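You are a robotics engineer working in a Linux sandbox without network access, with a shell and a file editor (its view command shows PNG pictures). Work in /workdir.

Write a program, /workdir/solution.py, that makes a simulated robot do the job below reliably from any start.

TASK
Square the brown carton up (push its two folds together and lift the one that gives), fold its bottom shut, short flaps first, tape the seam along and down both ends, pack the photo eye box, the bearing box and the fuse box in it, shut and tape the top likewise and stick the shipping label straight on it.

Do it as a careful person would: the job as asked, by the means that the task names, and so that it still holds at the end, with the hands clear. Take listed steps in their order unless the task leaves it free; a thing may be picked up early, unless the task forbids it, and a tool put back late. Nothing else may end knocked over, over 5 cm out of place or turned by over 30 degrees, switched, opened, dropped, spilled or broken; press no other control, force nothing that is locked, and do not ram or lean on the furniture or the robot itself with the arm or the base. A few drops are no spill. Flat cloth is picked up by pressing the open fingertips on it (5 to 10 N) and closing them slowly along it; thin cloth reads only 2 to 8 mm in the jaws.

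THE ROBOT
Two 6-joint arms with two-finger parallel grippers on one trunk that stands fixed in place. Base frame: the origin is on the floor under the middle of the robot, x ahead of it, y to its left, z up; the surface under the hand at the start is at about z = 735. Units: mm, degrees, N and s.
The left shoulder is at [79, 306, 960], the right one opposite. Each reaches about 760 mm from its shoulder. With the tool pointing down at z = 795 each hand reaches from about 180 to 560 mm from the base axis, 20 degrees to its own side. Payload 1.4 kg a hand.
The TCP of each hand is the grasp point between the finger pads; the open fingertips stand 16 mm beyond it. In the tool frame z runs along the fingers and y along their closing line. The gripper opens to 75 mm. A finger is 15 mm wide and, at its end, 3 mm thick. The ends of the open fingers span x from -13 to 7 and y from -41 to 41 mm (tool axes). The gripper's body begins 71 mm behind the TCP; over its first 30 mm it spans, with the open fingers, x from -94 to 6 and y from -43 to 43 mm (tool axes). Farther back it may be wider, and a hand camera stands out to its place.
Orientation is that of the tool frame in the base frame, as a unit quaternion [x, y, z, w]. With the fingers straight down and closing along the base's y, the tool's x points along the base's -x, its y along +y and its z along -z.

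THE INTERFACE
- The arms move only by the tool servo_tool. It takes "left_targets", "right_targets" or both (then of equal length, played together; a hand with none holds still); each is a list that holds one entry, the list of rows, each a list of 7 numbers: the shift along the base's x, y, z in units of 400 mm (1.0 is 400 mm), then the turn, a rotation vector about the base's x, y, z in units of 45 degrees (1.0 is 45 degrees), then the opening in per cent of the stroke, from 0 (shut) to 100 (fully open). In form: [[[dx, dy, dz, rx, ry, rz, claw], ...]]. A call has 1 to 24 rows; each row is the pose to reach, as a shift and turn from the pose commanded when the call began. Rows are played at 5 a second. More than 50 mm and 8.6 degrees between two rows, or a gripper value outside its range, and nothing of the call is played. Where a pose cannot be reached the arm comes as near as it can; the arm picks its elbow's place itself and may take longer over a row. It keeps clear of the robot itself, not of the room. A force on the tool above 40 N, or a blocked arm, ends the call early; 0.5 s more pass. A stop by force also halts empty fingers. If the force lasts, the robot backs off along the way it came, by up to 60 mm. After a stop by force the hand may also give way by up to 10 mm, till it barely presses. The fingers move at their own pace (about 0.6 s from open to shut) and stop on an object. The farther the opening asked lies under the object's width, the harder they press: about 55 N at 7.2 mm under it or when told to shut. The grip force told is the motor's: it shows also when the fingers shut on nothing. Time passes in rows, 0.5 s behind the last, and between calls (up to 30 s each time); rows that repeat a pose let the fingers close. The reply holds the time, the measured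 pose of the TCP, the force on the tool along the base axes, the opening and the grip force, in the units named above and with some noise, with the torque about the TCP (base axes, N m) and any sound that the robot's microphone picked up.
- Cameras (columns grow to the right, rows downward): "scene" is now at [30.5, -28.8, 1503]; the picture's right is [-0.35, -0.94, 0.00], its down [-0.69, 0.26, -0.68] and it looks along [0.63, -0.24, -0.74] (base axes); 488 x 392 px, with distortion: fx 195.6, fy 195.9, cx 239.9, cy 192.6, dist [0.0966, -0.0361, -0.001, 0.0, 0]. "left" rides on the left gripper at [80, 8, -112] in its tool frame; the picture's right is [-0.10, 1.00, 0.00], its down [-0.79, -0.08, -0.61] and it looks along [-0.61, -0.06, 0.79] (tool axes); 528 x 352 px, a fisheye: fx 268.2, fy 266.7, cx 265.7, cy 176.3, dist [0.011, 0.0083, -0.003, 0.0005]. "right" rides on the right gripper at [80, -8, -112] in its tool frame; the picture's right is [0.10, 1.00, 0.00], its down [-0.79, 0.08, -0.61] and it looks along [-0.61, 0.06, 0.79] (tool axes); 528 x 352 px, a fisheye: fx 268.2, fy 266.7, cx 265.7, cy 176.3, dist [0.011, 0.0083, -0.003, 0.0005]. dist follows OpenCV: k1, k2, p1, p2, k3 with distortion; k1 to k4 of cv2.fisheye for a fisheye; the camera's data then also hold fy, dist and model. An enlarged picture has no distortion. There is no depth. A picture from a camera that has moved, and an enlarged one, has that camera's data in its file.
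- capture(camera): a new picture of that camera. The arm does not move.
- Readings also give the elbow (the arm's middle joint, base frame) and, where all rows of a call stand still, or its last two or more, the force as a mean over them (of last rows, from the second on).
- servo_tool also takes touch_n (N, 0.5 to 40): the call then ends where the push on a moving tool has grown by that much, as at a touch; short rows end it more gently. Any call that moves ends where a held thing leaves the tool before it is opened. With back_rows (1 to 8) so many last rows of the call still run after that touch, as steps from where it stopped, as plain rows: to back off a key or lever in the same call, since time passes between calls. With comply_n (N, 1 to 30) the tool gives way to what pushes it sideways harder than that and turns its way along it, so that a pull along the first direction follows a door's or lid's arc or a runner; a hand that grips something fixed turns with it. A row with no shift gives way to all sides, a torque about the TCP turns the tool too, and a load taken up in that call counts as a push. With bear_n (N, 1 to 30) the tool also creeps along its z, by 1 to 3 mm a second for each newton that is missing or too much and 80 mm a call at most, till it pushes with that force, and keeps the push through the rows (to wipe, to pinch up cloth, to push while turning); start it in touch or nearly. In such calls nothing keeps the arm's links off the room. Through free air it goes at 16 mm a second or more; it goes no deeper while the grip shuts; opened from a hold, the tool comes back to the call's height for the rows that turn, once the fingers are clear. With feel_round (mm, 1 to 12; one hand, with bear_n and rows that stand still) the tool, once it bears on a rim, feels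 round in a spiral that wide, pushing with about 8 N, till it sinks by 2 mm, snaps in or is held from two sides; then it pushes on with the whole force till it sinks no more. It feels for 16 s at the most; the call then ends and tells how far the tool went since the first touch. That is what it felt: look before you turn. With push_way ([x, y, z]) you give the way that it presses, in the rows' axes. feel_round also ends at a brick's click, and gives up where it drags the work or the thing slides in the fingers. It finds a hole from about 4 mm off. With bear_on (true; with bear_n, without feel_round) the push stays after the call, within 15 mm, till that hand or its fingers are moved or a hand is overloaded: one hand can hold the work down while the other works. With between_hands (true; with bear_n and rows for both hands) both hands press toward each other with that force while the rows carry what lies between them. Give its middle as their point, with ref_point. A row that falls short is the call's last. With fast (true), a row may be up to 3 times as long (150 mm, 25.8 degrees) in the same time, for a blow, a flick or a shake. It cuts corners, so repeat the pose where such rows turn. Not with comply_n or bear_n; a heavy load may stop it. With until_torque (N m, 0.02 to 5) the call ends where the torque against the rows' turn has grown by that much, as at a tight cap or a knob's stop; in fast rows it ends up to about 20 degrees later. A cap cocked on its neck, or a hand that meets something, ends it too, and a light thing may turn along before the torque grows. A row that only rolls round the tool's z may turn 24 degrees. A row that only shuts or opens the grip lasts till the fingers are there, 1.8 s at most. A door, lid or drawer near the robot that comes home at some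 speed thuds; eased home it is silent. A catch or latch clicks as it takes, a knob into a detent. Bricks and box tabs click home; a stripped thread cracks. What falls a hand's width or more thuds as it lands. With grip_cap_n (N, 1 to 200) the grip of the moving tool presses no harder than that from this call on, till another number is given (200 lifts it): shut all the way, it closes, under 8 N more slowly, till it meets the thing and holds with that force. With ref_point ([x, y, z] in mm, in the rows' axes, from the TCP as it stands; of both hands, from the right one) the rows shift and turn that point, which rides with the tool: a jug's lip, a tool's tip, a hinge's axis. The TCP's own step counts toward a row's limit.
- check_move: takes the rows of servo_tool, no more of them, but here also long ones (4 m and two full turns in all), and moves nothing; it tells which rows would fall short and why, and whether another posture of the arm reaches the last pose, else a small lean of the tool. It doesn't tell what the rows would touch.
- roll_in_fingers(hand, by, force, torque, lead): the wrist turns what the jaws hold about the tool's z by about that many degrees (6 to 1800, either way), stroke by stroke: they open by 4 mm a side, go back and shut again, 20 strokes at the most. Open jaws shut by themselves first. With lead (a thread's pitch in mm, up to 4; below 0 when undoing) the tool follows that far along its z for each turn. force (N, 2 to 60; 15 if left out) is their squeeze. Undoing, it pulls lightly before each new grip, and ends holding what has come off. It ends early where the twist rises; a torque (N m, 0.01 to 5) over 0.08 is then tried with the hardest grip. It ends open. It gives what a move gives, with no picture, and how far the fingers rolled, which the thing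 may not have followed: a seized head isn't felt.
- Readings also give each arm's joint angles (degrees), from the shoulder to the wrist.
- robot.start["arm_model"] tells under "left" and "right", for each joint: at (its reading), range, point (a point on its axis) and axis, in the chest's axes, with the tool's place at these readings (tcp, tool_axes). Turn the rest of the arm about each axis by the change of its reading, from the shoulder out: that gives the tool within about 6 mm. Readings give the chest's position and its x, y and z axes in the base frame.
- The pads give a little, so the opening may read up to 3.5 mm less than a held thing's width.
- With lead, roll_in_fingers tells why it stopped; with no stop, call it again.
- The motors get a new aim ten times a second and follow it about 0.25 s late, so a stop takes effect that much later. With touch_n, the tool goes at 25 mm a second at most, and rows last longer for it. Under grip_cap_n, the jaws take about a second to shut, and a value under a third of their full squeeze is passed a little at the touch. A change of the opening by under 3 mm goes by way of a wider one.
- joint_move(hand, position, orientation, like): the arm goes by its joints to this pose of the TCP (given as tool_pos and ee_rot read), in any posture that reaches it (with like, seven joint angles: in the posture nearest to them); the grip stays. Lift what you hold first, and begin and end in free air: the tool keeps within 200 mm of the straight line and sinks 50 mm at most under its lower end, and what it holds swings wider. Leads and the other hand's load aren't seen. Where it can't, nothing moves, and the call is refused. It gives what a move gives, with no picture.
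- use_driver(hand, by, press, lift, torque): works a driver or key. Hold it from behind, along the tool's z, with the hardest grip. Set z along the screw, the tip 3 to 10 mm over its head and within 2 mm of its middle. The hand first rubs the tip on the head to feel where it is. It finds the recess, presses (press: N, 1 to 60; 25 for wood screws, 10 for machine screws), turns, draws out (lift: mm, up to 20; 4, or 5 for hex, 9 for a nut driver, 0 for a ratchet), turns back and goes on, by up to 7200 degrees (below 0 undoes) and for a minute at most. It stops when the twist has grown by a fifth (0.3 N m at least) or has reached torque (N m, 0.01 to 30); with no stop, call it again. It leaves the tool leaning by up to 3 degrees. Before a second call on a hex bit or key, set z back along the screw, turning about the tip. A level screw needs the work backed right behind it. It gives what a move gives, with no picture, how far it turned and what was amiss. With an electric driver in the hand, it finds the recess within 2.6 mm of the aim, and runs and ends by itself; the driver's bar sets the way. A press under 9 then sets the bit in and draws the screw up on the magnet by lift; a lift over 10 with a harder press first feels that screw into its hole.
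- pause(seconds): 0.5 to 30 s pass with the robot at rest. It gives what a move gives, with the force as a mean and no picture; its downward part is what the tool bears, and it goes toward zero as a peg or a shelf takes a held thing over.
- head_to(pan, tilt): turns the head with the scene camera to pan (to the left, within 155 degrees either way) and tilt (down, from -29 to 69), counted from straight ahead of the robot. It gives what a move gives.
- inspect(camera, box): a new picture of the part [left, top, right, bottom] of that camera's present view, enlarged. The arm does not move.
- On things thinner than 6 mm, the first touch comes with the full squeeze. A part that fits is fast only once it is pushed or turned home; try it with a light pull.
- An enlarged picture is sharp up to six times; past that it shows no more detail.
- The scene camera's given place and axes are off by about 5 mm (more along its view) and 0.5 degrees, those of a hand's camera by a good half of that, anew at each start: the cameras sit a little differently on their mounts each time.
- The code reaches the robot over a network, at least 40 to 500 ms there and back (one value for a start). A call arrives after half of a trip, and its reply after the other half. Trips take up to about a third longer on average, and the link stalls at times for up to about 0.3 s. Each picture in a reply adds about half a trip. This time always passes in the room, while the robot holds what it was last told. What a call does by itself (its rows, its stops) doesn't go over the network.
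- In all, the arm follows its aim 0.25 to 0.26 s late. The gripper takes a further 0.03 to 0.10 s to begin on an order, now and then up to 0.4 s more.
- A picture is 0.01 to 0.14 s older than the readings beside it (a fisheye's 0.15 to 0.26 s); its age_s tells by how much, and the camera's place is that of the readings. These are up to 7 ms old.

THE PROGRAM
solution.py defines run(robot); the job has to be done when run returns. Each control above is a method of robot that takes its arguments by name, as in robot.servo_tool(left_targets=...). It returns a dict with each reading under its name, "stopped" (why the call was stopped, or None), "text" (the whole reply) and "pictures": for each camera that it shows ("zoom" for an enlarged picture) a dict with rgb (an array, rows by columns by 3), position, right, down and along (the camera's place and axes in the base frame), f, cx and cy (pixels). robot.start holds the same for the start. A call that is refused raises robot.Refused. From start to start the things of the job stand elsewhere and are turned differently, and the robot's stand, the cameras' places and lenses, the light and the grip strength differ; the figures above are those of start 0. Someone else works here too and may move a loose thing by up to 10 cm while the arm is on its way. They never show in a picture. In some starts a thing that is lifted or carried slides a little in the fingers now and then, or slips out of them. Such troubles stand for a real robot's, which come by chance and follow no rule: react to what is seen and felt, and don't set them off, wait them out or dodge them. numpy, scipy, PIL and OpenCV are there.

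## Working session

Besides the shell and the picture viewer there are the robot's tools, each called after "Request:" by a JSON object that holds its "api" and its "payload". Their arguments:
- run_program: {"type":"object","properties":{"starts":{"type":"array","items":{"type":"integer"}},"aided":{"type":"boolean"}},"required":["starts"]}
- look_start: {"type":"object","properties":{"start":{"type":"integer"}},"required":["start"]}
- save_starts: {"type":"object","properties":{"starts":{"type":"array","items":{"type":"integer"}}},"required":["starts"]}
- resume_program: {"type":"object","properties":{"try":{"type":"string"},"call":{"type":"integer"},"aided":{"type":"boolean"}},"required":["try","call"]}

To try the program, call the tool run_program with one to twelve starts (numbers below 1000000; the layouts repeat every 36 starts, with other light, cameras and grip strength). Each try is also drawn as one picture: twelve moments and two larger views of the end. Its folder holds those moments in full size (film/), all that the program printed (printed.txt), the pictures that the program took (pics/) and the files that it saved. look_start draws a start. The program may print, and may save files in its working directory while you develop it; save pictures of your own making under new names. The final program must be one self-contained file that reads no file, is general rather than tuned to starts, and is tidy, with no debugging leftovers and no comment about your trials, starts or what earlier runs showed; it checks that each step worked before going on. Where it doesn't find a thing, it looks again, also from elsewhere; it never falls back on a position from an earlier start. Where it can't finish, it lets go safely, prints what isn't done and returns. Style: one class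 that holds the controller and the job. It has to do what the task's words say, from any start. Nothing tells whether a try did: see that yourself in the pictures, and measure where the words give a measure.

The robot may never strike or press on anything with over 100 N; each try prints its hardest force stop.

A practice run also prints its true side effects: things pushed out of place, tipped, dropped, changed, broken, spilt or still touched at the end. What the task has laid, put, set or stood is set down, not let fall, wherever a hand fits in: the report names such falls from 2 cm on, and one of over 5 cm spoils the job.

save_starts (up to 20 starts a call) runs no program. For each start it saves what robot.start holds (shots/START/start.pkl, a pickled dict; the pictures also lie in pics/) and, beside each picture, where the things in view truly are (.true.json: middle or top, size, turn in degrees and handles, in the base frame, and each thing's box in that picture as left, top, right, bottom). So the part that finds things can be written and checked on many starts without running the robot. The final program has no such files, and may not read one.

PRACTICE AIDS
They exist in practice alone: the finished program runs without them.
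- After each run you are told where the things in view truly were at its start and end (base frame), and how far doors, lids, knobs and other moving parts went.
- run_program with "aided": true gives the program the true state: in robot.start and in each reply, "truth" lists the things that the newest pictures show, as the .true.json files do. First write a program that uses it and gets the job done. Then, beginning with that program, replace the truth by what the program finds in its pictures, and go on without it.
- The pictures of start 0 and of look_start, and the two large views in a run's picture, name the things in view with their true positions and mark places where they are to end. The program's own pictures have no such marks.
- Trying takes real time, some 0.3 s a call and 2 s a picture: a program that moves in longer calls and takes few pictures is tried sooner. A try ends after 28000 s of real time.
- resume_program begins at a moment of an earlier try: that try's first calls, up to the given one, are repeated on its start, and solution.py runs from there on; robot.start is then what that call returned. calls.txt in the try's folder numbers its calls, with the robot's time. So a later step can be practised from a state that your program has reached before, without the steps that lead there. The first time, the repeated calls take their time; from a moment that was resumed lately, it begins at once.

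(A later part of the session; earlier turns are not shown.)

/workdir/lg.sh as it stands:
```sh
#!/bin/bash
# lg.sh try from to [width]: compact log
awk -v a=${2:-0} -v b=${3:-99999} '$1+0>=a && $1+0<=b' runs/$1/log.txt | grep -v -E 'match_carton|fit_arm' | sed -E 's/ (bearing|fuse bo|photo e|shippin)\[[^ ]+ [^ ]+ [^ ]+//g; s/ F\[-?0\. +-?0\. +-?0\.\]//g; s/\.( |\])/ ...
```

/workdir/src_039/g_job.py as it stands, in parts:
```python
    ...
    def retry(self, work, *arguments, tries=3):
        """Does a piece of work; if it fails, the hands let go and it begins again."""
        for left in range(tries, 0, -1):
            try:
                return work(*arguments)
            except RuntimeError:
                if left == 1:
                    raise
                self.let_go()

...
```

```bash
cd /workdir && for s in 28 34 12 3 4 16 32 1; do echo "=== $s"; grep -E 'let_go|STOP|REFUSED|REACH|plan |tape_cover|label_on|seen_inside' runs/045_start$s/log.txt | cut -c1-130 | sed -E 's/ +/ /g; s/RuntimeError: //; s/servo_tool stopped //' | tr '\n' ';'; echo; done
```

```text
=== 28
 197 448 40 tape_cover: 1.0; 235 548 62 plan left cost 16.9 option 15; 241 568 62 let_go the hand did not get round the photo eye box; 254 582 72 plan left cost 27.0 option 16; 297 691 74 let_go the fuse box is not in the fingers; 406 966 86 tape_cover: 1.0; 407 966 86 label_on_top: None; 408 966 88 plan left cost 28.3 option 0; 408 966 88 plan left cost 41.3 option 0; 427 1020 89 label_on_top: [ 1.1 -29.4 -0.2]; 428 1020 89 label_on_top: [ 1.1 -29.4 -0.2]; 433 1040 89 label_on_top: [ 1. -29.2 -0.3];
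=== 34
 94 159 14 plan right cost 11.2 option 0; 137 278 33 plan left cost 11.5 option 33; 142 297 34 STOP in row 6 (left hand): the force on the tool passed its limit at 40 N (the readings [21, 47,; 144 299 34 let_go stopped in row 6 (left hand): the force on the tool passed its limit at 40 N (the readings are; 153 313 40 plan left cost 9.4 option 7; 198 462 51 STOP in row 20 (right hand): the held thing left the tool; the commanded pose is now th [27, 43,; 201 465 51 STOP in row 1 (right hand): the held thing left the tool; the commanded pose is now the [27, 43,; 202 466 51 STOP joint_move stopped (right hand): the held thing left the tool; the commanded pose is now the measured [27, 43,; 204 469 51 STOP in row 1 (right hand): the held thing left the tool; the commanded pose is now the [27, 43,; 268 655 68 REACH left hand out of reach, approached as far as the arm can: row 4 (row 4: the arm would meet the other arm; sh; 269 655 68 REFUSED joint_move it found no way there; nothing moved; 270 657 68 REACH left hand out of reach, approached as far as the arm can: row 4 (row 4: the arm would meet the other arm; sh; 271 657 68 REFUSED joint_move it found no way there; nothing moved; 271 657 68 let_go a pose was out of reach; 272 658 68 REACH left hand out of reach, approached as far as the arm can: row 2 (row 2: the arm would meet the other arm; sh; 275 663 68 REACH right hand out of reach, approached as far as the arm can: row 4 (row 4: the arm would meet the other arm; sh; 277 665 68 REACH right hand out of reach, approached as far as the arm can: row 2 (row 2: the arm would meet the other arm; sh; 279 667 68 REACH right hand out of reach, approached as far as the arm can: row 2 (row 2: the arm would meet the other arm; sh; 281 669 68 REACH right hand out of reach, approached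 as far as the arm can: row 2 (row 2: the arm would meet the other arm; sh; 283 670 68 REACH right hand out of reach, approached as far as the arm can: row 2 (row 2: the arm would meet the other arm; sh; 285 672 68 REACH right hand out of reach, approached as far as the arm can: row 2 (row 2: the arm would meet the other arm; sh; 287 674 68 REACH right hand out of reach, approached as far as the arm can: row 2 (row 2: the arm would meet the other arm; sh; 289 676 68 REACH right hand out of reach, approached as far as the arm can: row 2 (row 2: the arm would meet the other arm; sh; 291 678 68 REACH right hand out of reach, approached as far as the arm can: row 2 (row 2: the arm would meet the other arm; sh; 293 680 68 REACH right hand out of reach, approached as far as the arm can: row 2 (row 2: the arm would meet the other arm; sh; 295 682 68 REACH right hand out of reach, approached as far as the arm can: row 2 (row 2: the arm would meet the other arm; sh; 297 684 68 REACH right hand out of reach, approached as far as the arm can: row 2 (row 2: the arm would meet the other arm; sh; 299 686 68 REACH right hand out of reach, approached as far as the arm can: row 2 (row 2: the arm would meet the other arm; sh; 301 688 68 REACH right hand out of reach, approached as far as the arm can: row 2 (row 2: the arm would meet the other arm; sh; 303 690 68 REACH right hand out of reach, approached as far as the arm can: row 2 (row 2: the arm would meet the other arm; sh; 305 692 68 REACH right hand out of reach, approached as far as the arm can: row 2 (row 2: the arm would meet the other arm; sh; 307 694 68 REACH right hand out of reach, approached as far as the arm can: row 2 (row 2: the arm would meet the other arm; sh; 344 810 77 plan right cost 14.2 option 0; 357 834 77 REACH left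 hand out of reach, approached as far as the arm can: row 4 (row 4: the arm would meet the other arm; sh; 384 895 78 tape_cover: 1.0; 469 1089 102 plan right cost 8.5 option 0; 469 1089 103 plan left cost 9.3 option 22; 480 1122 103 STOP in row 11 (left hand): the held thing left the tool; the commanded pose is now the [41, 44,; 482 1124 103 let_go stopped in row 11 (left hand): the held thing left the tool; the commanded pose is now the mea; 491 1142 103 seen_inside: False; 568 1325 112 STOP in row 21 (left hand): the held thing left the tool; the commanded pose is now the [39, 60,; 659 1558 122 tape_cover: 1.0; 660 1558 122 label_on_top: None; 661 1558 124 plan right cost 27.9 option 0; 679 1614 125 label_on_top: [ 3.5 32.7 0.1]; 680 1614 125 label_on_top: [ 3.5 32.6 0.1]; 685 1634 125 label_on_top: [ 3.5 32.6 0.1];
=== 12
 220 608 56 tape_cover: 1.0; 348 964 84 STOP in row 21 (left hand): the held thing left the tool; the commanded pose is now the [30, 51,; 351 968 84 STOP in row 1 (left hand): the held thing left the tool; the commanded pose is now the [30, 51,; 433 1193 92 tape_cover: 1.0; 434 1193 93 label_on_top: None; 435 1193 94 plan left cost 22.8 option 0; 435 1193 95 plan left cost 27.9 option 0; 454 1255 95 label_on_top: [ 0.2 -29.9 0.2]; 455 1255 95 label_on_top: [ 0.3 -29.9 0.1]; 460 1278 96 label_on_top: [ 0.3 -30. 0.2];
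=== 3
 147 343 33 STOP in row 20 (left hand): the held thing left the tool; the commanded pose is now the [40, 42,; 234 555 45 tape_cover: 1.0; 339 804 71 STOP in row 8 (left hand): the held thing left the tool; the commanded pose is now the [21, 64,; 341 806 71 let_go stopped in row 8 (left hand): the held thing left the tool; the commanded pose is now the meas; 351 826 71 seen_inside: False; 429 1042 82 plan right cost 15.0 option 0; 466 1118 82 tape_cover: 1.0; 484 1155 83 label_on_top: None; 494 1188 88 plan left cost 46.2 option 0; 512 1240 88 label_on_top: None; 512 1240 88 let_go the label is not on the carton; 517 1247 88 label_on_top: None; 528 1284 93 plan right cost 37.7 option 2; 547 1341 94 label_on_top: [ -0.2 -27.5 0. ]; 548 1341 94 label_on_top: [ -0.2 -27.5 0.1]; 553 1358 95 label_on_top: [ -0.1 -27.5 0.1];
=== 4
 165 370 39 STOP in row 20 (left hand): the held thing left the tool; the commanded pose is now the [24, 42,; 231 568 57 plan right cost 12.1 option 0; 269 645 58 tape_cover: 1.0; 439 1028 89 STOP in row 21 (left hand): the held thing left the tool; the commanded pose is now the [39, 63,; 440 1028 89 STOP joint_move stopped (left hand): the held thing left the tool; the commanded pose is now the measured [40, 63,; 484 1156 95 plan right cost 12.4 option 0; 521 1231 96 tape_cover: 1.0; 539 1267 97 label_on_top: None; 540 1267 99 plan left cost 45.5 option 0; 558 1321 100 label_on_top: [ 0.2 31.9 1. ]; 559 1321 100 label_on_top: [ 0.3 31.9 1. ]; 564 1340 100 label_on_top: [ 0.3 31.9 1. ];
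=== 16
 252 645 68 plan right cost 9.6 option 0; 288 723 69 tape_cover: 1.0; 318 786 85 plan left cost 8.5 option 2; 318 786 85 plan left cost 8.7 option 2; 324 815 85 let_go the photo eye box is not in the fingers; 425 1046 100 STOP in row 20 (right hand): the held thing left the tool; the commanded pose is now th [38, 26,; 462 1150 108 plan left cost 8.2 option 0; 516 1284 109 tape_cover: 1.0; 517 1284 109 label_on_top: None; 537 1342 112 label_on_top: [ -2. -29.9 0. ]; 538 1342 113 label_on_top: [ -1.9 -29.9 0. ]; 543 1361 113 label_on_top: [ -2. -29.9 0. ];
=== 32
 134 219 17 let_go the hand did not get round the photo eye box; 276 608 54 tape_cover: 1.0; 376 865 80 STOP in row 21 (left hand): the held thing left the tool; the commanded pose is now the [28, 38,; 421 993 87 plan right cost 8.1 option 0; 458 1066 88 tape_cover: 1.0; 459 1066 88 label_on_top: None; 460 1066 91 plan left cost 9.1 option 0; 460 1066 91 plan left cost 24.8 option 0; 479 1119 91 label_on_top: [-0.2 33. 0.8]; 480 1119 92 label_on_top: [-0.2 33. 0.8]; 485 1138 92 label_on_top: [-0.2 33. 0.8];
=== 1
 76 155 8 plan left cost 9.1 option 2; 182 526 46 plan right cost 12.2 option 0; 220 615 47 tape_cover: 1.0; 312 890 58 STOP in row 20 (left hand): the held thing left the tool; the commanded pose is now the [40, 41,; 395 1128 65 tape_cover: 1.0; 396 1128 65 label_on_top: None; 416 1196 68 label_on_top: [-2. 27.4 0.5]; 417 1196 68 label_on_top: [-2.1 27.4 0.5]; 422 1218 68 label_on_top: [-1.9 27.3 0.5];
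```

```bash
cd /workdir && cat src/d_ways.py
```

```text
# ---------------------------------------------------------------- room for the arms
# What is in the way is a list of blocks, each given by its eight corners.

def pairs(*balls):
    return [(x, side * y, z, radius, side * opens) for x, y, z, radius, opens in balls for side in (1, -1)]


# Balls round a hand: middle, radius and the share of the opening that they move by.
FINGER_BALLS = np.array(pairs((-3, 1, -4, 4, .5), (-12, 1, -36, 7, .5)))
HAND_BALLS = np.array(pairs((-15, 13, -74, 13, .5), (-66, 13, -76, 13, .5), (-3, 17, -72, 9, .5), (-4, 33, -99, 10, 0),
                            (-84, 33, -99, 10, 0), (-78, 20, -135, 16, 0))
                      + [(-44, 0, -135, 34, 0), (-44, 0, -182, 36, 0), (80, 0, -128, 18, 0), (35, 0, -145, 8, 0)])
HAND_BLOCKS = [block((-30, 7), (-12, 12), (-50, 0)), block((-94, 6), (-45, 45), (-220, -70)),
               block((0, 98), (-18, 18), (-150, -110))]
TRUNK = [block((-85, 125), (-415, 415), (600, 895)), block((-85, 170), (-436, 436), (600, 862)),
         block((-70, 50), (-60, 60), (895, 1600)),
         block((15, 122), (255, 345), (895, 1000)), block((15, 122), (-345, -255), (895, 1000))]
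UPPER_ARM_BLOCK = block((-45, 45), (-45, 45), (0, UPPER_ARM + 40))
HULLS = {'label': [block((-34, 86), (-61, 61), (0, FEEDER_HEIGHT + 4)), block((-58, -34), (-39, 39), (0, FEEDER_HEIGHT + 4))],
         'tape gun': [block((-153, -10), (-30, -6), (0, 47)), block((-16, 165), (-63, 62), (0, 58))],
         'leaflet': [carry(LEAFLET_FACE, block((0, 295), (-215, 215), (-80, 5)))]}

# What a hand holds: its weight, its centre of gravity, the point that it presses with, and balls round it.
Load = namedtuple('Load', 'weight centre point balls')
EMPTY = Load(0., 0 * Z, 0 * Z, np.empty((0, 5)))


def load_of(grip, weight, centre, point, balls):
    """A load from a thing's own points and the hand's pose on it."""
    balls = np.array(balls, float)
    centre, point, *middles = carry(inverse(grip), np.vstack([centre, point, balls[:, :3]]))
    return Load(weight, centre, point, np.column_stack([middles, balls[:, 3], 0 * balls[:, 3]]))


def bounds(shape):
    corners = np.concatenate([corners for _, corners in shape])
    return block(*zip(corners.min(0), corners.max(0)))


def floor_balls(hull):
    """Balls that fill the ground under a block."""
    radius = min(25, *(hull[7] - hull[0])[:2] / 2)
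    xs, ys = (np.linspace(low + radius, high - radius, 1 + int((high - low) / 2 / radius))
              for low, high in zip(hull[0, :2], hull[7, :2]))
    return block(xs, ys, [radius]), radius


def hand_balls(poses, widths, balls):
    return carry(poses, balls[:, :3] + np.multiply.outer(widths, np.outer(balls[:, 4], Y)))


def gap(points, corners):
    """How far points are from a block; negative inside it."""
    edges = corners[[4, 2, 1]] - corners[0]
    axes = edges / length(edges)[:, None]
    local = axes @ points.reshape(-1, 3).T - (axes @ corners.mean(0))[:, None]
    beyond = abs(local) - length(edges)[:, None] / 2
    outside = np.sqrt((np.maximum(beyond, 0) ** 2).sum(0))
    return (outside + np.minimum(beyond.max(0), 0)).reshape(points.shape[:-1])


def dread(margin, scale):
    """The cost of a margin: 20 where none is left, and rising evenly from a little beyond that."""
    short = -margin / scale
    return 20 * np.exp(np.minimum(short, 1)) * np.maximum(short, 1)


def labour(moves):
    """The cost of the carton's moves."""
    return abs(moves) @ (1 / 70, 1 / 70, 1 / 25)


def search(cost, start, spread, count=70, rounds=5):
    """Random search round one start or several; cost takes a stack of values. Gives the best values and their cost."""
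    random = np.random.default_rng(0)
    trials = np.atleast_2d(start).astype(float)
    best, costs = trials[:0], []
    for k in range(rounds + 1):
        best, costs = np.vstack([best, trials]), np.r_[costs, cost(trials)]
        best, costs = best[np.argsort(costs)[:4]], np.sort(costs)[:4]
        trials = best[random.integers(len(best), size=count)] + random.normal(size=(count, len(spread))) * spread / 1.9 ** k
    return best[0], costs[0]


# ---------------------------------------------------------------- ways of a hand
# Each point of a way has a pose, an opening, the force to exert, and the share of the carton's move
# that is done by then. An action is a list of options, each a cost and the ways of its phases.
# Actions are given in the frame of the thing that they work on.

Way = namedtuple('Way', 'poses widths forces shares')
MIRROR = np.diag([1., -1, 1, 1])
ACROSS = turn(Z, 90)                                 # brings the hands to the carton's short walls


def way(poses, widths=0., forces=0 * Z, shares=0.):
    count = np.broadcast_shapes((1,), poses.shape[:-2], np.shape(widths), np.shape(forces)[:-1], np.shape(shares))
    return Way(np.broadcast_to(poses, count + (4, 4)), np.broadcast_to(widths, count),
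               np.broadcast_to(forces, count + (3,)), np.broadcast_to(shares, count))


def chain(ways):
    return Way(*map(np.concatenate, zip(*ways)))


def part(whole, index):
    return Way(*(field[index] for field in whole))


def split(whole, *cuts):
    return [part(whole, slice(first, last)) for first, last in zip((0, *cuts), (*cuts, None))]


def moved(frame, whole):
    return whole._replace(poses=frame @ whole.poses, forces=direct(frame, whole.forces))


def urged(whole, force):
    """A way with a force against friction added where it takes a thing along."""
    steps = np.diff(origin(whole.poses), axis=0) * (np.diff(whole.shares) > 0)[:, None]
    return whole._replace(forces=whole.forces + force * np.vstack([0 * Z, steps / (length(steps)[:, None] + 1e-9)]))


def sided(hand, whole):
    """A way that is given for the left side, on this hand's side."""
    return whole if hand == 'left' else moved(MIRROR, whole._replace(poses=whole.poses @ MIRROR))


def between(start, goal, shares):
    """Frames on the table, these shares of the way from one place to another."""
    start, goal = np.asarray(start)[..., None, :], np.asarray(goal)[..., None, :]
    return on_table(*np.moveaxis(start + np.asarray(shares)[:, None] * (goal - start), -1, 0))


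def columns(*rows):
    return np.array(rows, float).T


def vectors(x, y, z):
    return np.stack(np.broadcast_arrays(x, y, z), -1)


def aim(azimuth, tilt, roll=0):
    """Fingers that point down, tilted toward azimuth; without roll the camera is under them."""
    return turn(Z, azimuth) @ turn(Y, -tilt) @ DOWN @ turn(Z, roll)


def styles(*choices):
    """Each choice maps its values to their costs."""
    for style in itertools.product(*choices):
        yield sum(choice[value] for choice, value in zip(choices, style)), style


def clear_of(blocks, action, scale=3, most=40):
    """The options of an action in which the hand itself keeps clear of these blocks."""
    options = []
    for cost, phases in action:
        whole = chain(phases)
        balls = hand_balls(whole.poses, whole.widths, HAND_BALLS)
        cost += sum(dread((gap(balls, corners) - HAND_BALLS[:, 3]).min(), scale) for corners in blocks) / 4
        if cost < most:
            options.append((cost, phases))
    return options


def touching(points, forces, shares=0.):
    """Shut fingertips, held in any way, go to these points."""
    return [(cost, [way(shift(*np.transpose(points)) @ aim(*style), 0, forces, shares)])
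            for cost, style in styles(dict.fromkeys(range(0, 360, 30), 0), {20: 0, 40: 1, 50: 3}, {0: 0, 75: 1, -75: 1})
            if style[1] < 45 or style[2]]


def sliding(x, y):
    """Presses on the folded carton and takes it along."""
    rise, push, shares = columns((50, 0, 0), (5, 0, 0), (0, 2, 0), (0, 6, 0), *((0, 6, k / 6) for k in range(1, 7)),
                                 (0, 6, 1), (0, 6, 1), (3, 0, 1), (50, 0, 1))
    return touching(vectors(x, y, 9 + rise), np.outer(-push, Z), shares)


def dragging(middle):
    """Pinches a standing long flap and takes the carton along."""
    rise, width, shares = columns((60, 30, 0), (0, 30, 0), (0, 0, 0), *((0, 0, k / 10) for k in range(1, 11)),
                                  (0, 30, 1), (60, 30, 1))
    action = []
    for cost, (flap, roll, lean, x) in styles({0: 0, 180: 0}, {0: 0, 180: 0}, {15: 0, -15: 0, 0: 0, 30: 1, -30: 1, 42: 3, -42: 3},
                                              {0: 0, 55: 1, -55: 1}):
        poses = turn(Z, flap) @ shift(x, -CARTON_WIDTH / 2 - BOARD / 2, middle + 92 + rise) @ aim(roll, lean)
        action.append((cost, split(way(poses, width, shares=shares), 2, 3, 13, 14)))
    return action


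def squaring(hand, pusher, corner, height=8.5):
    """One hand stays at the lower fold; the other pushes the far fold up, over to its stop and lets it spring back.

    The folded carton gives only if shut fingertips push at the very hinge, at about this height.
    Once it has risen, they open and take the fold between them.
    """
    folded = corner < 10
    if folded:
        angle, push = columns(*[(FLAT, 0)] * 5, (FLAT, 4), (FLAT, 9), (FLAT, 14), (FLAT, 19), (3, 22), (6, 22), (10, 22),
                              (15, 21), (20, 19), (26, 15), (32, 10), (38, 6), (45, 4), (60, 3), (75, 3), (90, 3.5),
                              (102, 4), (112, 4))
    else:
        angle = np.r_[[corner] * 4, np.linspace(corner, 112, 19)]
        push = np.interp(angle - corner, (0, 20), (0, 4)) / sin(np.clip(angle, 30, 90))
    angle = np.r_[angle, 112, 112, 120, 126, 132, 137, 125, 112, 100, 88, 75, 60, 60]
    push = np.r_[push, 4.7, 4.7, [4.] * 4, [0.] * 7]
    out, up = CARTON_LENGTH / 2 + 148 * cos(angle), height - 5.6 + 148 * sin(angle)
    slope = np.r_[bearing(out + 107.5, up - 1.5)[:23], [70] * 13]
    forces, width = vectors(0, -push * cos(slope), -push * sin(slope)), 0
    if hand == pusher:
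        tilt = np.interp(angle, (0, 60, 90, 150), (28, 43, 43, 15))
        width = np.interp(np.arange(36), (17, 19), (0 if folded else 16, 16))
        out[[0, 1, 2, 3, 4, -1]] += 22, 22, 22, 14, -2, 30
        up[:4] += (70, 0, 1 - height, 0) if folded else (70, 20, 20, 12)
        up[-3:] += 16, 42, 75
        forces[8:23, 2] += .5
    else:
        tilt, forces = np.interp(angle, (45, 105), (28, 50))[:25], forces[:25]
        out, up = np.r_[[130] * 3, 119, 110, [107.5] * 18, 170, 220], np.r_[70, 9, 1, [1.5] * 20, 15, 70]
        forces[3:, 2], forces[23:] = -1, 0
    forces[2, 2] = -2.5 * folded
    action = []
    for cost, (azimuth, least, roll) in styles({0: 0, 15: .5, -15: .5, 30: 2, -30: 2, 45: 5},
                                               {0: 0, 40: 2} if hand == pusher else {0: 0, 40: 1, 50: 3}, {90: 0, -90: 0}):
        whole = way(shift(0, out, up) @ aim(azimuth - 90, np.maximum(tilt, least), roll), width, forces)
        action.append((cost, split(moved(ACROSS, sided(hand, whole)), 2, 3, 5, 9, 16, 23, 25, 29)))
    return action


def tipping(hand, frame, half, before, after, quarters=1):
    """Open fingertips squeeze the carton's middle, take it along and tip it away from the robot, by a quarter turn or none.

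    half is its half width between the hands, before and after are the heights of its middle.
    """
    angles = np.linspace(0, 90, 13)
    heights = 9 + before * cos(angles) + after * sin(angles) if quarters else before + 0 * angles
    out, up, angle, push = columns((45, before + 45, 15, 0), (18, before, 0, 0), (2, before, 0, 0), (1, before, 0, 7),
                                   *((1, height, .92 * a, 7) for a, height in zip(angles, heights)),
                                   (1, after, 83, 7), (1, after, 83, 0), (30, after + 5, 70, 0), (50, after + 70, 55, 0))
    forces = vectors(0, -push, .7 * quarters * (push > 0))
    shares = np.r_[[0] * 4, angles / 90, [1] * 4]
    action = []
    for cost, (cone, first, roll) in styles({34: 0, 44: 1, 54: 4}, dict.fromkeys((30, 15, 45, 60, 0), 0), {90: 0, -90: 0}):
        poses = shift(0, half + out, up) @ turn(Y, first + (angle if quarters else 45)) @ aim(cone - 90, 90, roll)
        action.append((cost, split(moved(frame, sided(hand, way(poses, 48, forces, shares))), 2, 4, 18)))
    return action


# The quarter turns: the frame, the half width between the hands, and the heights of the carton's middle.
STAND_UP = ACROSS, CARTON_LENGTH / 2 + BOARD, CARTON_WIDTH / 2 + BOARD, UPSIDE_DOWN
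LAY_ON_END = shift(), CARTON_WIDTH / 2 + BOARD, UPSIDE_DOWN, CARTON_LENGTH / 2 + BOARD
SET_UPRIGHT = shift(), CARTON_WIDTH / 2 + BOARD, CARTON_LENGTH / 2 + BOARD, UPRIGHT


def shoving(quarters, middle):
    """The motion that only takes the standing carton along, by the walls that face the hands when it is turned so."""
    return turn(Z, 90 * quarters), (CARTON_WIDTH, CARTON_LENGTH)[quarters % 2] / 2 + BOARD, middle, middle, 0


def flap_point(half, hinge, angle, radius, off):
    """The y and z of a point outside the left flap, and the way into that flap."""
    inward = vectors(0, -cos(angle), -sin(angle))
    return (half - radius * sin(angle) + (BOARD + off) * cos(angle),
            hinge + radius * cos(angle) + (BOARD + off) * sin(angle), inward)


def creasing(hand, middle):
    """One finger folds a short flap in, and the other pinches it against its wall, so that it stays level."""
    angle, off = columns((0, 35), (0, 10), *((a, 1.5) for a in (0, 15, 30, 50, 70, 90, 110, 120, 130, 140, 150, 162)),
                         *((a, 6.5) for a in (140, 125, 110, 90, 70, 50)), (50, 45))
    tilt, back = np.interp(angle, (0, 90, 140), (28, 22, 16)), off > 2
    y, z, inward = flap_point(CARTON_LENGTH / 2, middle + HALF_HEIGHTS[1], angle, np.interp(angle, (0, 60, 155), (56, 52, 50)), off)
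    z[0] += 40
    pinch = (CARTON_LENGTH / 2 - y + 1.9 + 8 * (angle < 145)) / cos(tilt)
    width = np.minimum(75, pinch + (75 - pinch) * np.interp(angle, (110, 140), (1, 0)) + 10 * back)
    forces = inward * (np.interp(angle, (0, 60, 140, 150), (0, 3.5, 4, 0)) * ~back)[:, None]
    action = [(cost, split(moved(ACROSS, sided(hand, way(shift(x, y, z) @ turn(X, -tilt) @ shift(y=width / 2 + 1.5) @ aim(0, lean, roll),
                                                         width, forces))), 2, 14))
              for cost, (lean, roll, x) in styles({8: 0, -5: 0, 20: 1, 32: 3}, {0: 0, 180: 0}, {-35: 0, -15: 0, 10: 0, 35: 0, 55: 1})]
    return clear_of([corners for _, corners in placed(shift(z=middle), carton_shape())[1::6]], action, most=6)


def folding(hand, middle, rest=0):
    """Shut fingertips fold a long flap down from where it rests, and later leave it.

    They push just as hard as it resists; otherwise they would slide down to its hinge.
    """
    angle, radius, off = columns((0, 85, 50), (0, 55, 10), *((a, 55, 3) for a in (0, 7, 14, 22, 30, 40, 40, 50, 60, 70, 80)),
                                 (90, 53, 2), (60, 55, 12), (30, 70, 40))
    push = np.interp(angle - min(rest, SPRUNG), (0, 20, 50, 90), (0, 8.2, 7.8, 7.2)) * (off < 5)
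    y, z, inward = flap_point(CARTON_WIDTH / 2, middle + HALF_HEIGHTS[0], angle, radius, off)
    return [(cost, split(sided(hand, way(shift(0, y, z) @ aim(azimuth - 90, tilt, roll), 0, inward * push[:, None])), 2, 14))
            for cost, (azimuth, tilt, roll) in styles({0: 0, 20: .5, -20: .5, 40: 2}, {38: 0, 50: 1}, {90: 0, -90: 0})]


def holding(middle):
    """The left hand holds both long flaps down, at first on the seam and then beside it."""
    top = middle + HALF_HEIGHTS[0] + BOARD
    y, z, push = columns((30, 70, 0), (17, 50, 0), (10, 35, 3), (4, 20, 6), (0, 8, 9), (0, 0, 15), (10, 28, 0))
    seam = [(cost, split(way(shift(-45, y, top + z) @ aim(azimuth, tilt, roll), 41, np.outer(-push, Z)), 6))
            for cost, (azimuth, tilt, roll) in styles({-48: 0, -38: .5, -28: 2, -58: 2}, {40: 0, 47: 2, 30: 2}, {0: 0})]
    x, y, z, push = columns((-40, 75, 45, 0), (0, 57, 10, 0), (0, 57, 0, 2.5), (0, 57, 0, 2.5), (0, 57, 0, 14),
                            (0, 57, 8, 0), (0, 110, 70, 0))
    side = [(cost, split(way(shift(x, y, top + z) @ aim(azimuth, tilt, roll), 0, np.outer(-push, Z)), 5))
            for cost, (azimuth, tilt, roll) in styles({-65: 0, -80: 0, -50: 2}, {48: 0, 40: 2}, {0: 0, 45: .5, -45: .5})]
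    return seam, side


def gun_grip(tilt, x, side=0):
    """The hand's pose on the handle of the tape gun. If it leans to the side, the gun turns with it as the fingers shut."""
    return shift(x, -18, -2) @ turn(X, -side) @ aim(0, tilt) @ shift(z=TIP)


GUN_GRIPS = list(styles({21: 0, 27: 2, 33: 5}, {-43: 0, -60: 4}, {0: 0, 7: 2}))


def gun_load(grip):
    return load_of(grip, 4.5, (10, -3, -3), ROLLER, [(38, 8.5, 0, 56), (*ROLLER, 28), (-135, -18, 0, 20), (-80, -18, 0, 20)])


def taping(middle, grip, low):
    """The roller goes up the far wall, along the seam and down the near wall, where the blade cuts.

    It presses on the walls and the top, and hardly at all round the edges. Each row holds the roller's x and z,
    the slope of the handle, and the forces along x and downward. The slope low keeps the blade off the near wall.
    """
    wall, top = CARTON_LENGTH / 2 + BOARD + ROLLER_RADIUS, BOARD + ROLLER_RADIUS + 2
    first, last = (-49, -46) if middle == UPRIGHT else (-58, -52)
    behind = [(wall + 24, 25, 70, 0, 0), (wall + 14, first, 76, 0, 0)]
    far_wall = [(wall, first, 76, -2, 0), *((wall - 3, z, 76, -6, 0) for z in (first, first, -28, -10, -10))]
    far_edge = [(wall, -10, 76, -1, 0), (wall, 5, 74, -1, 0), (119, 18, 72, -.5, 0), (104, top + 1, 70, -.5, 0), (88, top, 70, -.5, .7)]
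    first_part = [(88, top, 70, -.5, 8), (88, top, 70, -.5, 8), (60, top, 70, 0, 9)]
    second_part = [(20, top, 65, 0, 9), (-40, top, 55, 0, 9), (-80, top, 47, 0, 8), (-97, top, 45, 0, 7), (-97, top, 45, 0, 7),
                   (-100, top, 45, 0, 1), (-120, 19, 43, 0, 0), (-131, 4, 43, 0, 0)]
    near_edge = [(-129, -18, low, 0, .4), *((-wall, -18, low, push, .4) for push in (2, 5.5, 5.5))]
    near_wall = [(-wall, z, low, 5.5, 1) for z in (-33, last)]
    cut = [*((-wall, last, handle, 2.5, 1) for handle in (50, 55, 60)), (-wall, last, 64, 3.5, 1), (-wall, last + 6, 70, 3.5, 1)]
    away = [(-140, last - 4, 52, 0, 0), (-150, -38, 51, 0, 0), (-150, 25, 51, 0, 0)]

    def phase(rows):
        x, z, handle, push, press = columns(*rows)
        poses = shift(x, 0, middle + HALF_HEIGHTS[0] + z) @ turn(Y, handle) @ turn(X, 90) @ shift(*-ROLLER) @ grip
        return way(poses, 0, vectors(push, 0, -press))
    return [(0, [*map(phase, (behind, far_wall, far_edge, first_part, second_part, near_edge, near_wall, cut, away))])]


def towing():
    """Pinches the end of the gun's handle and draws the gun over the table."""
    rise, width, shares = columns((45, 52, 0), (0, 52, 0), (0, 0, 0), *((0, 0, k / 10) for k in range(1, 11)), (0, 52, 1), (45, 52, 1))
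    return [(cost, split(way(shift(z=GUN_REST + rise) @ gun_grip(*style), width, shares=shares), 2, 3, 13, 14))
            for cost, style in styles({20: 0, 33: 0, 47: 0}, {-95: 0, -125: 1}, {0: 0, 7: 2})]


def taking(grip, width, rise=80):
    """The phases in which a hand comes down on a thing, shuts and lifts it."""
    return split(way(shift(z=np.array([rise, rise / 2, 0, 0, 6, rise])) @ grip, (width, width, width, 0, 0, 0)), 1, 3, 4)


def leaving(poses, width):
    """The phases in which a hand sets a thing down along these poses, opens and goes back."""
    forces = np.outer(np.arange(len(poses)) == len(poses) - 1, -1.5 * Z)
    return [way(poses, 0, forces), way(poses[-1], width), way(poses[-2::-1], width)]


def arming():
    return [(cost, taking(shift(z=GUN_REST) @ gun_grip(*style), 52, 100)) for cost, style in GUN_GRIPS]


def box_grip(box, lean, x):
    return shift(x, 0, box.high - 16) @ aim(0, lean)


def box_grips(box):
    return [(hand, box_grip(box, lean, 0)) for hand in SIDE for lean in (0, 15, 30, 44, -15, -30, -44)]


def box_load(box, grip):
    balls = [(side * (box.long - box.wide) / 2, 0, box.high / 2, box.wide / 2) for side in (1, -1)]
    return load_of(grip, box.weight, Z * box.high / 2, 0 * Z, balls)


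def picking(box, grip):
    """The hand may come askew, where it does not reach otherwise: the box turns as the fingers shut."""
    action = []
    for cost, (yaw, skew, side) in styles(dict.fromkeys(range(0, 360, 90 if box.long == box.wide else 180), 0),
                                          {0: 0, 20: 4, -20: 4}, {0: 0, 10: 3, -10: 3}):
        pose = turn(Z, yaw + skew) @ shift(z=box.high / 2) @ turn(X, side) @ shift(z=-box.high / 2) @ grip
        action.append((cost, taking(pose, min(75, box.wide + 22 + abs(skew) / 2))))
    return action


def pushing(box, direction):
    """Open fingertips push a box at the middle of a side, or reach over it and pull."""
    half = (box.wide if direction % 180 else box.long) / 2
    back, up, shares = columns((19, 85, 0), (19, 11, 0), *((6, 11, k / 6) for k in range(7)), (19, 11, 1), (19, 85, 1))
    action = []
    for cost, (side, (tilt, roll)) in styles({0: 0, 22: 1, -22: 1},
                                             {(25, 0): 0, (42, 0): 0, (5, 180): 0, (25, 180): 0, (-18, 180): 1, (-35, 180): 3}):
        x = -half - back + (box.high - 11) * min(0, sin(tilt) / cos(tilt))
        action.append((cost, [way(turn(Z, direction) @ shift(x, 0, up) @ turn(X, side) @ aim(0, tilt, roll), 22, shares=shares)]))
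    return action


def putting(box, grip):
    return [(0, leaving(shift(z=np.array([70, 10, 0])) @ grip, box.wide + 16))]


def packing(box, grip):
    """Lowers a box to its berth, leaning toward the carton's middle to keep the fingers off the wall.

    It must lie out of reach of the short flaps when these are creased.
    """
    free = CARTON_LENGTH / 2 - 2 - np.sqrt(FLAP ** 2 - (2 * HALF_HEIGHTS[1] - box.high) ** 2) - box.long / 2
    x, y = np.clip(box.berth[0], -abs(free), abs(free)), box.berth[1]
    up, inside, eased = columns((200, .3, 1), (150, .4, .6), (100, .7, .2), (55, 1, 0), (14, 1, 0), (0, 1, 0))
    action = []
    for cost, (yaw, side, (ease_x, ease_y)) in styles({0: 0, 180: 0}, {13: 0, 18: .5}, {
            (0, 0): 0, (25, 0): 1, (-25, 0): 1, (0, 22): 1, (0, -22): 1}):
        poses = (shift(x, y * inside, 2 * BOARD + box.wide / 2 * sin(side) + up) @ turn(Y, ease_x * eased)
                 @ turn(X, np.sign(y) * side * inside + ease_y * eased) @ turn(Z, yaw) @ grip)
        action.append((cost, leaving(poses, box.wide + 8)))
    walls = [carry(turn(Z, 90 * k), block((half, 400), (-400, 400), (0, UPRIGHT + HALF_HEIGHTS[0] + FLAP)))
             for k, half in enumerate((CARTON_LENGTH / 2, CARTON_WIDTH / 2) * 2)]
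    return clear_of(walls[1::2], clear_of(walls[::2], action, 7, 5), 2, 9)


def label_grip(slant, roll):
    """A level pinch, about the point where it holds the label."""
    return turn(Z, slant) @ aim(0, 90, roll)


def peeling(grip):
    x, z, width = columns((-110, 60, 34), (-92, 10, 34), (-67, 0, 34), (-43, -1, 34), (-43, -1, 0), (-47, 15, 0), (-67, 45, 0),
                          (-117, 100, 0))
    return [(0, split(way(shift(x, 0, FEEDER_HEIGHT + z) @ turn(Y, 20) @ grip, width), 1, 4, 5))]


def sticking(frame, grip):
    """Lays the label's far end down and then, when that is held, the end in the fingers."""
    x, z, width = columns((-19, 95, 0), (-21, 50, 0), (-35, 30, 0), (-42, 9, 0), (-42, 9, 10), (-73, 15, 10), (-85, 40, 10))
    return [(cost, split(way(frame @ shift(x, 0, z) @ turn(Y, pitch) @ grip, width), 1, 3, 4, 5))
            for cost, (pitch,) in styles({23: 0, 33: 1.5, 43: 4})]


def pinning(frame):
    """Holds the label's far end down, and later leaves it."""
    z, push = columns((60, 0), (15, 0), (0, 5), (0, 5), (60, 0))
    return [(cost, split(whole, 4)) for cost, (whole,) in touching(carry(frame, vectors(45, 0, z)), np.outer(-push, Z))]


def dabbing(frame):
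    """Presses the label on, spot by spot; rubbing would drag the carton."""
    spots = [(45, 0), (15, 0), (-15, 0), (-45, 0)]
    x, y, z, push = columns((*spots[0], 60, 0), *((*spot, z, push) for spot in spots for z, push in ((12, 0), (0, 6), (0, 6), (12, 0))),
                            (*spots[-1], 60, 0))
    return touching(carry(frame, vectors(x, y, z)), np.outer(-push, Z))
```

```bash
cd /workdir && ./lg.sh 045_start27 108 260 200
```

```text
 108 194 9 r [278 188 819] e[-1 -0 -5] w70
 108 194 9 shift_box: bearing box [278.1 188.3 87 ]
 108 194 9 ==== 3 square the carton up
 111 203 9 measure_corner: 2.2 [429.2 -263.5 -119 ] Bw=178 brown c[432, -274, 737]y-119t0 lw=2
 112 203 16 refind: fuse box [329.6 74.5 161 ] true ([335.0, 65.0, 748.0], -19.0, 0)
 113 203 16 refind: photo eye box [383.8 175.3 73.4] true ([390.0, 164.0, 754.0], -107.0, 0)
 114 203 16 refind: bearing box [286.3 192.9 86.7] true ([293.0, 183.0, 750.0], -94.0, 0)
 116 216 17 l [330 75 825] e[2 -1 1] w62
 118 218 17 confirm: [-0.4 -0.1 -0.1]
 119 220 17 l [330 75 745] e[1 -2 2] w62
 120 223 17 l [330 75 745] e[2 -1 2] w40
 121 225 17 l [330 75 825] e[-1 2 -3] w40
 124 232 17 l [502 178 815] e[0 -1 4] w40
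 125 234 17 l [502 178 815] e[0 -1 3] w40
 125 234 17 trim: [0 0 0] left [0.2 -0.9 3.4]
 126 236 17 l [502 178 745] e[-2 1 -1] F[0 0 -2] w40
 127 238 17 l [502 178 745] e[-1 0 -1] w56
 128 239 17 l [502 178 815] e[1 2 -3] w56
 128 239 17 shift_box: fuse box [502.1 178.2 -1 ]
 130 244 17 measure: 0 [429.2 -263.4 -119.1] Bw=178 brown c[432, -274, 737]y-119t0 lw=2
 130 244 24 slide [429.2 -263.4 -119.1] -> [329 -190.3 -90.5]
 134 268 25 l [274 -196 794] e[1 0 -5] w0 | r [433 -390 794] e[-3 0 -3] w0
 137 276 25 measure: 0 [375.6 -224 -101.7] Bw=178 brown c[379, -234, 737]y-102t0 lw=2
 137 276 32 slide [375.6 -224 -101.7] -> [329 -190.3 -90.5]
 141 299 33 l [297 -108 794] e[-3 0 -5] w0 | r [360 -423 794] e[-3 1 -3] w0
 144 308 34 measure: 0 [337.1 -195.5 -88.8] Bw=178 brown c[340, -205, 737]y-89t0 lw=2
 144 308 40 plan left cost 15.3 option 23
 144 308 40 plan right cost 14.9 option 15
 147 325 41 l [334 -66 744] e[-0 0 0] w0 | r [343 -475 744] e[0 -1 2] w0
 148 328 41 l [334 -66 736] e[-2 2 2] F[0 0 -2] w0 | r [343 -475 736] e[-1 -1 3] F[0 0 -2] w0
 149 330 41 STOP servo_tool stopped in row 6 (left hand): the force on the tool passed its limit at 40 N
 151 332 41 let_go RuntimeError: stopped in row 6 (left hand): the force on the tool passed its limit at 40 N
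 152 334 41 l [336 -80 802] e[-0 -0 -1] w12
 153 336 41 r [341 -476 801] e[-0 3 -3] w12
 156 346 41 ==== 3 square the carton up
 157 346 42 measure_corner: 2.2 [336.9 -195.6 -88.7] Bw=178 brown c[340, -205, 737]y-89t0 lw=2
 157 346 49 plan left cost 17.8 option 23
 157 346 49 plan right cost 15.9 option 23
 160 365 49 l [334 -66 744] e[-1 0 1] w0 | r [343 -475 744] e[-1 -0 1] w0
 161 367 49 l [334 -66 736] e[-3 3 0] F[0 0 -2] w0 | r [343 -475 736] e[-1 -2 -0] F[0 0 -2] w0
 162 370 49 l [335 -86 736] e[-1 5 -0] F[0 0 -1] w0 | r [343 -475 744] e[-2 3 -3] w0
 163 372 49 r [343 -451 744] e[3 -11 -2] w0
 164 374 49 r [343 -451 745] e[2 -11 -2] w0
 164 374 49 trim: [0 0 1.4] left [2.2 -10.9 -0.1]
 165 375 49 l [335 -88 736] e[2 4 -1] F[0 -4 -1] w0 | r [343 -453 745] e[4 -13 -2] F[-0 4 -0] w0
 166 379 49 l [335 -88 736] e[0 3 -2] F[0 -19 -1] w0 | r [343 -453 745] e[-0 -14 -4] F[-0 19 0] w0
 167 384 49 l [335 -88 736] e[1 3 -1] F[0 -10 -1] w0 | r [342 -431 816] e[4 -9 4] F[-0 10 -2] w0
 167 384 49 break_open: True span 364.7
 168 389 49 l [335 -88 736] e[2 2 -0] F[0 -3 -1] w0 | r [338 -250 875] e[-2 -3 -4] F[-0 3 -2] w16
 169 391 49 l [332 24 805] e[-0 -1 0] w0 | r [338 -250 875] e[-7 -0 -5] F[-0 2 -4] w16
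 170 394 49 r [337 -197 839] e[8 -14 6] F[-0 1 -4] w16
 172 416 49 r [342 -410 941] e[-0 -0 -0] w16
 174 421 50 measure_corner: 89.5 [309.6 -178.5 -100.4] Bw=88 rw=92
 174 421 50 ==== 4 stand it bottom up
 175 421 51 measure: 0 [309.7 -178.5 -100.7] Bw=88 rw=92
 175 421 53 squeeze half 113 [309.7 -178.5 -100.7] -> [343.7 -153.6 -110.3]
 178 435 53 l [334 -49 813] e[0 0 1] w48 | r [285 -308 813] e[-1 -0 1] w48
 179 438 53 l [331 -66 813] e[4 5 0] F[-1 -7 1] w48 | r [288 -291 813] e[-2 -2 -2] F[1 7 1] w48
 181 445 53 l [383 -46 861] e[-4 -1 17] F[-2 -7 1] w48 | r [304 -261 861] e[10 -5 6] F[2 7 1] w48
 182 448 53 l [400 -0 931] e[0 -1 -2] w48 | r [287 -307 931] e[1 -0 -1] w48
 185 456 53 measure: 0 [370.2 -163.5 -87 ] Bw=109 brown c[298, -151, 861]y-87t90 rw=71
 185 456 53 ==== 5 fold the short flaps of the bottom
 186 456 53 measure: 0 [370.1 -163.5 -87 ] Bw=109 brown c[298, -151, 861]y-87t90 rw=71
 186 456 55 haul [370.1 -163.5 -87 ] -> [353 -245.9 -96.9]
 186 456 55 squeeze half 113 [370.1 -163.5 -87 ] -> [353 -245.9 -96.9]
 189 467 55 l [363 -32 861] e[2 -1 3] w48 | r [377 -295 861] e[1 -1 1] w48
 190 470 55 l [364 -49 861] e[-1 3 -2] F[0 -7 0] w48 | r [376 -278 861] e[1 -3 -2] F[-0 7 0] w48
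 191 474 55 l [367 -132 861] e[3 3 -1] F[-1 -7 0] w48 | r [339 -359 861] e[-1 -4 -3] F[1 7 0] w48
 192 477 55 l [373 -84 931] e[-0 0 -5] w48 | r [333 -408 931] e[1 2 -1] w48
 195 485 55 measure: 0 [355 -245.2 -99.6] Bw=87 brown c[280, -245, 861]y-100t90 rw=93
 198 495 57 l [347 -84 946] e[-0 0 4] w74 | r [338 -402 946] e[1 0 0] w75
 199 499 57 l [338 -138 859] e[6 -3 60] w23 | r [348 -348 859] e[19 -18 12] w23
 201 509 57 l [343 -105 963] e[-0 -2 -2] w75 | r [342 -381 963] e[-1 1 -1] w75
 204 517 57 measure: 1 [355.3 -216 -101.8] Bw=89 bbf=-2 brown c[281, -212, 861]y-102t90 lbf=37 rbf=8 rw=91
 204 517 57 let_go RuntimeError: the short flaps stay up
 205 519 57 l [308 498 1044] e[0 -1 -0] w75
 206 521 57 r [305 -484 1032] e[-1 1 -1] w75
 208 524 57 ==== 5 fold the short flaps of the bottom
 209 524 57 measure: 0 [355.1 -216 -101.7] Bw=89 bbf=-2 brown c[281, -212, 861]y-102t90 lbf=37 rbf=8 rw=91
 211 533 59 l [353 -54 946] e[0 0 3] w75 | r [308 -368 946] e[-0 -0 1] w75
 212 537 59 l [342 -109 859] e[19 12 53] w24 | r [320 -313 859] e[16 -10 9] w23
 214 547 59 l [348 -76 963] e[-0 2 -5] w75 | r [313 -346 963] e[-1 0 -0] w75
 217 554 59 measure: 1 [364.8 -197.2 -99 ] Bw=93 brown c[290, -190, 861]y-99t90 btf=6 ftf=-4 lbf=47 rbf=9 rw=87
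 217 554 59 let_go RuntimeError: the short flaps stay up
 218 557 59 l [309 497 1046] e[-0 -1 -0] w75
 219 559 59 r [305 -485 1033] e[-0 1 -1] w75
 221 562 59 ==== 5 fold the short flaps of the bottom
 222 562 59 measure: 0 [365.1 -197.3 -99.1] Bw=93 brown c[290, -190, 861]y-99t90 btf=6 ftf=-4 lbf=47 rbf=9 rw=87
 225 572 61 l [356 -36 946] e[-0 1 2] w75 | r [350 -355 946] e[1 -1 -1] w75
 226 576 61 l [347 -91 859] e[22 -4 90] w29 | r [359 -300 859] e[1 0 1] w23
 228 586 61 l [352 -57 963] e[-1 -1 -3] w75 | r [353 -333 963] e[-0 0 -0] w75
 231 594 61 measure: 0 [361.7 -140.6 -110.6] Bw=93 brown c[293, -117, 861]y-112t90 btf=6 lbf=62 rbf=8 rw=87
 231 594 61 ==== 6 fold the long flaps and tape the seam of the bottom
 232 594 61 measure: 0 [361.7 -140.5 69.4] Bw=93 brown c[293, -117, 861]y-112t90 btf=6 lbf=62 rbf=8 rw=87
 234 597 61 refind: tape gun [409.9 -647 -2.2] true ([411.0, -658.0, 764.0], -3.0, 0)
 234 597 61 gun grip [-37.3 -18 -16.9] tilt 21 cost 0.0
 234 597 61 gun grip [-37.3 -18 -16.9] tilt 21 cost 0.0
 234 597 64 haul [361.7 -140.5 69.4] -> [361.7 -190.3 -6.5]
 234 597 65 drag right carton [361.7 -140.5 69.4] -> [361.7 -222.9 12.4]
 237 610 65 r [290 -113 953] e[-0 -0 -0] w30
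 238 613 65 r [290 -113 953] e[-0 -1 -0] w3
 239 616 65 r [345 -148 953] e[1 -6 -1] F[1 -1 0] w3
 240 618 65 r [345 -148 953] e[-0 -2 -1] w30
 241 619 65 r [345 -148 1013] e[-1 -2 1] w30
 243 624 65 measure: 0 [365 -229.2 13.1] Bw=93 brown c[355, -163, 861]y-168t90 btf=6 lbf=62 lw=87 rbf=8 rw=87
 243 624 68 haul [365 -229.2 13.1] -> [447.4 -150.5 -1.5]
 243 624 68 squeeze half 78 [365 -229.2 13.1] -> [447.4 -150.5 -1.5]
 246 637 68 l [343 -135 861] e[-0 1 2] w48 | r [387 -323 861] e[0 -1 1] w48
 247 640 68 l [347 -152 861] e[-0 3 0] F[2 -7 0] w48 | r [383 -307 861] e[1 -4 -3] F[-2 7 0] w48
 248 644 68 l [450 -71 861] e[2 1 2] F[-0 -7 0] w48 | r [445 -230 861] e[0 -2 -1] F[0 7 0] w48
 249 647 68 l [451 -22 931] e[-1 0 -3] w48 | r [444 -279 931] e[-0 0 -4] w48
 252 654 68 measure: 0 [449.7 -150.9 -1.4] Bw=93 brown c[460, -85, 861]y178t90 btf=6 lbf=62 rbf=8 rw=87
 255 666 72 l [452 -63 967] e[-0 -0 3] w0 | r [447 -239 967] e[-1 1 -1] w0
 257 672 72 l [450 -129 917] e[2 57 -8] F[-0 -0 -7] w0 | r [449 -173 917] e[7 -54 -11] F[0 0 -7] w0
 257 672 72 let_go RuntimeError: the long flaps do not shut
 258 675 72 l [452 -72 1032] e[-23 21 -43] w12
 259 678 72 r [458 -205 1032] e[0 -3 -2] w12
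```

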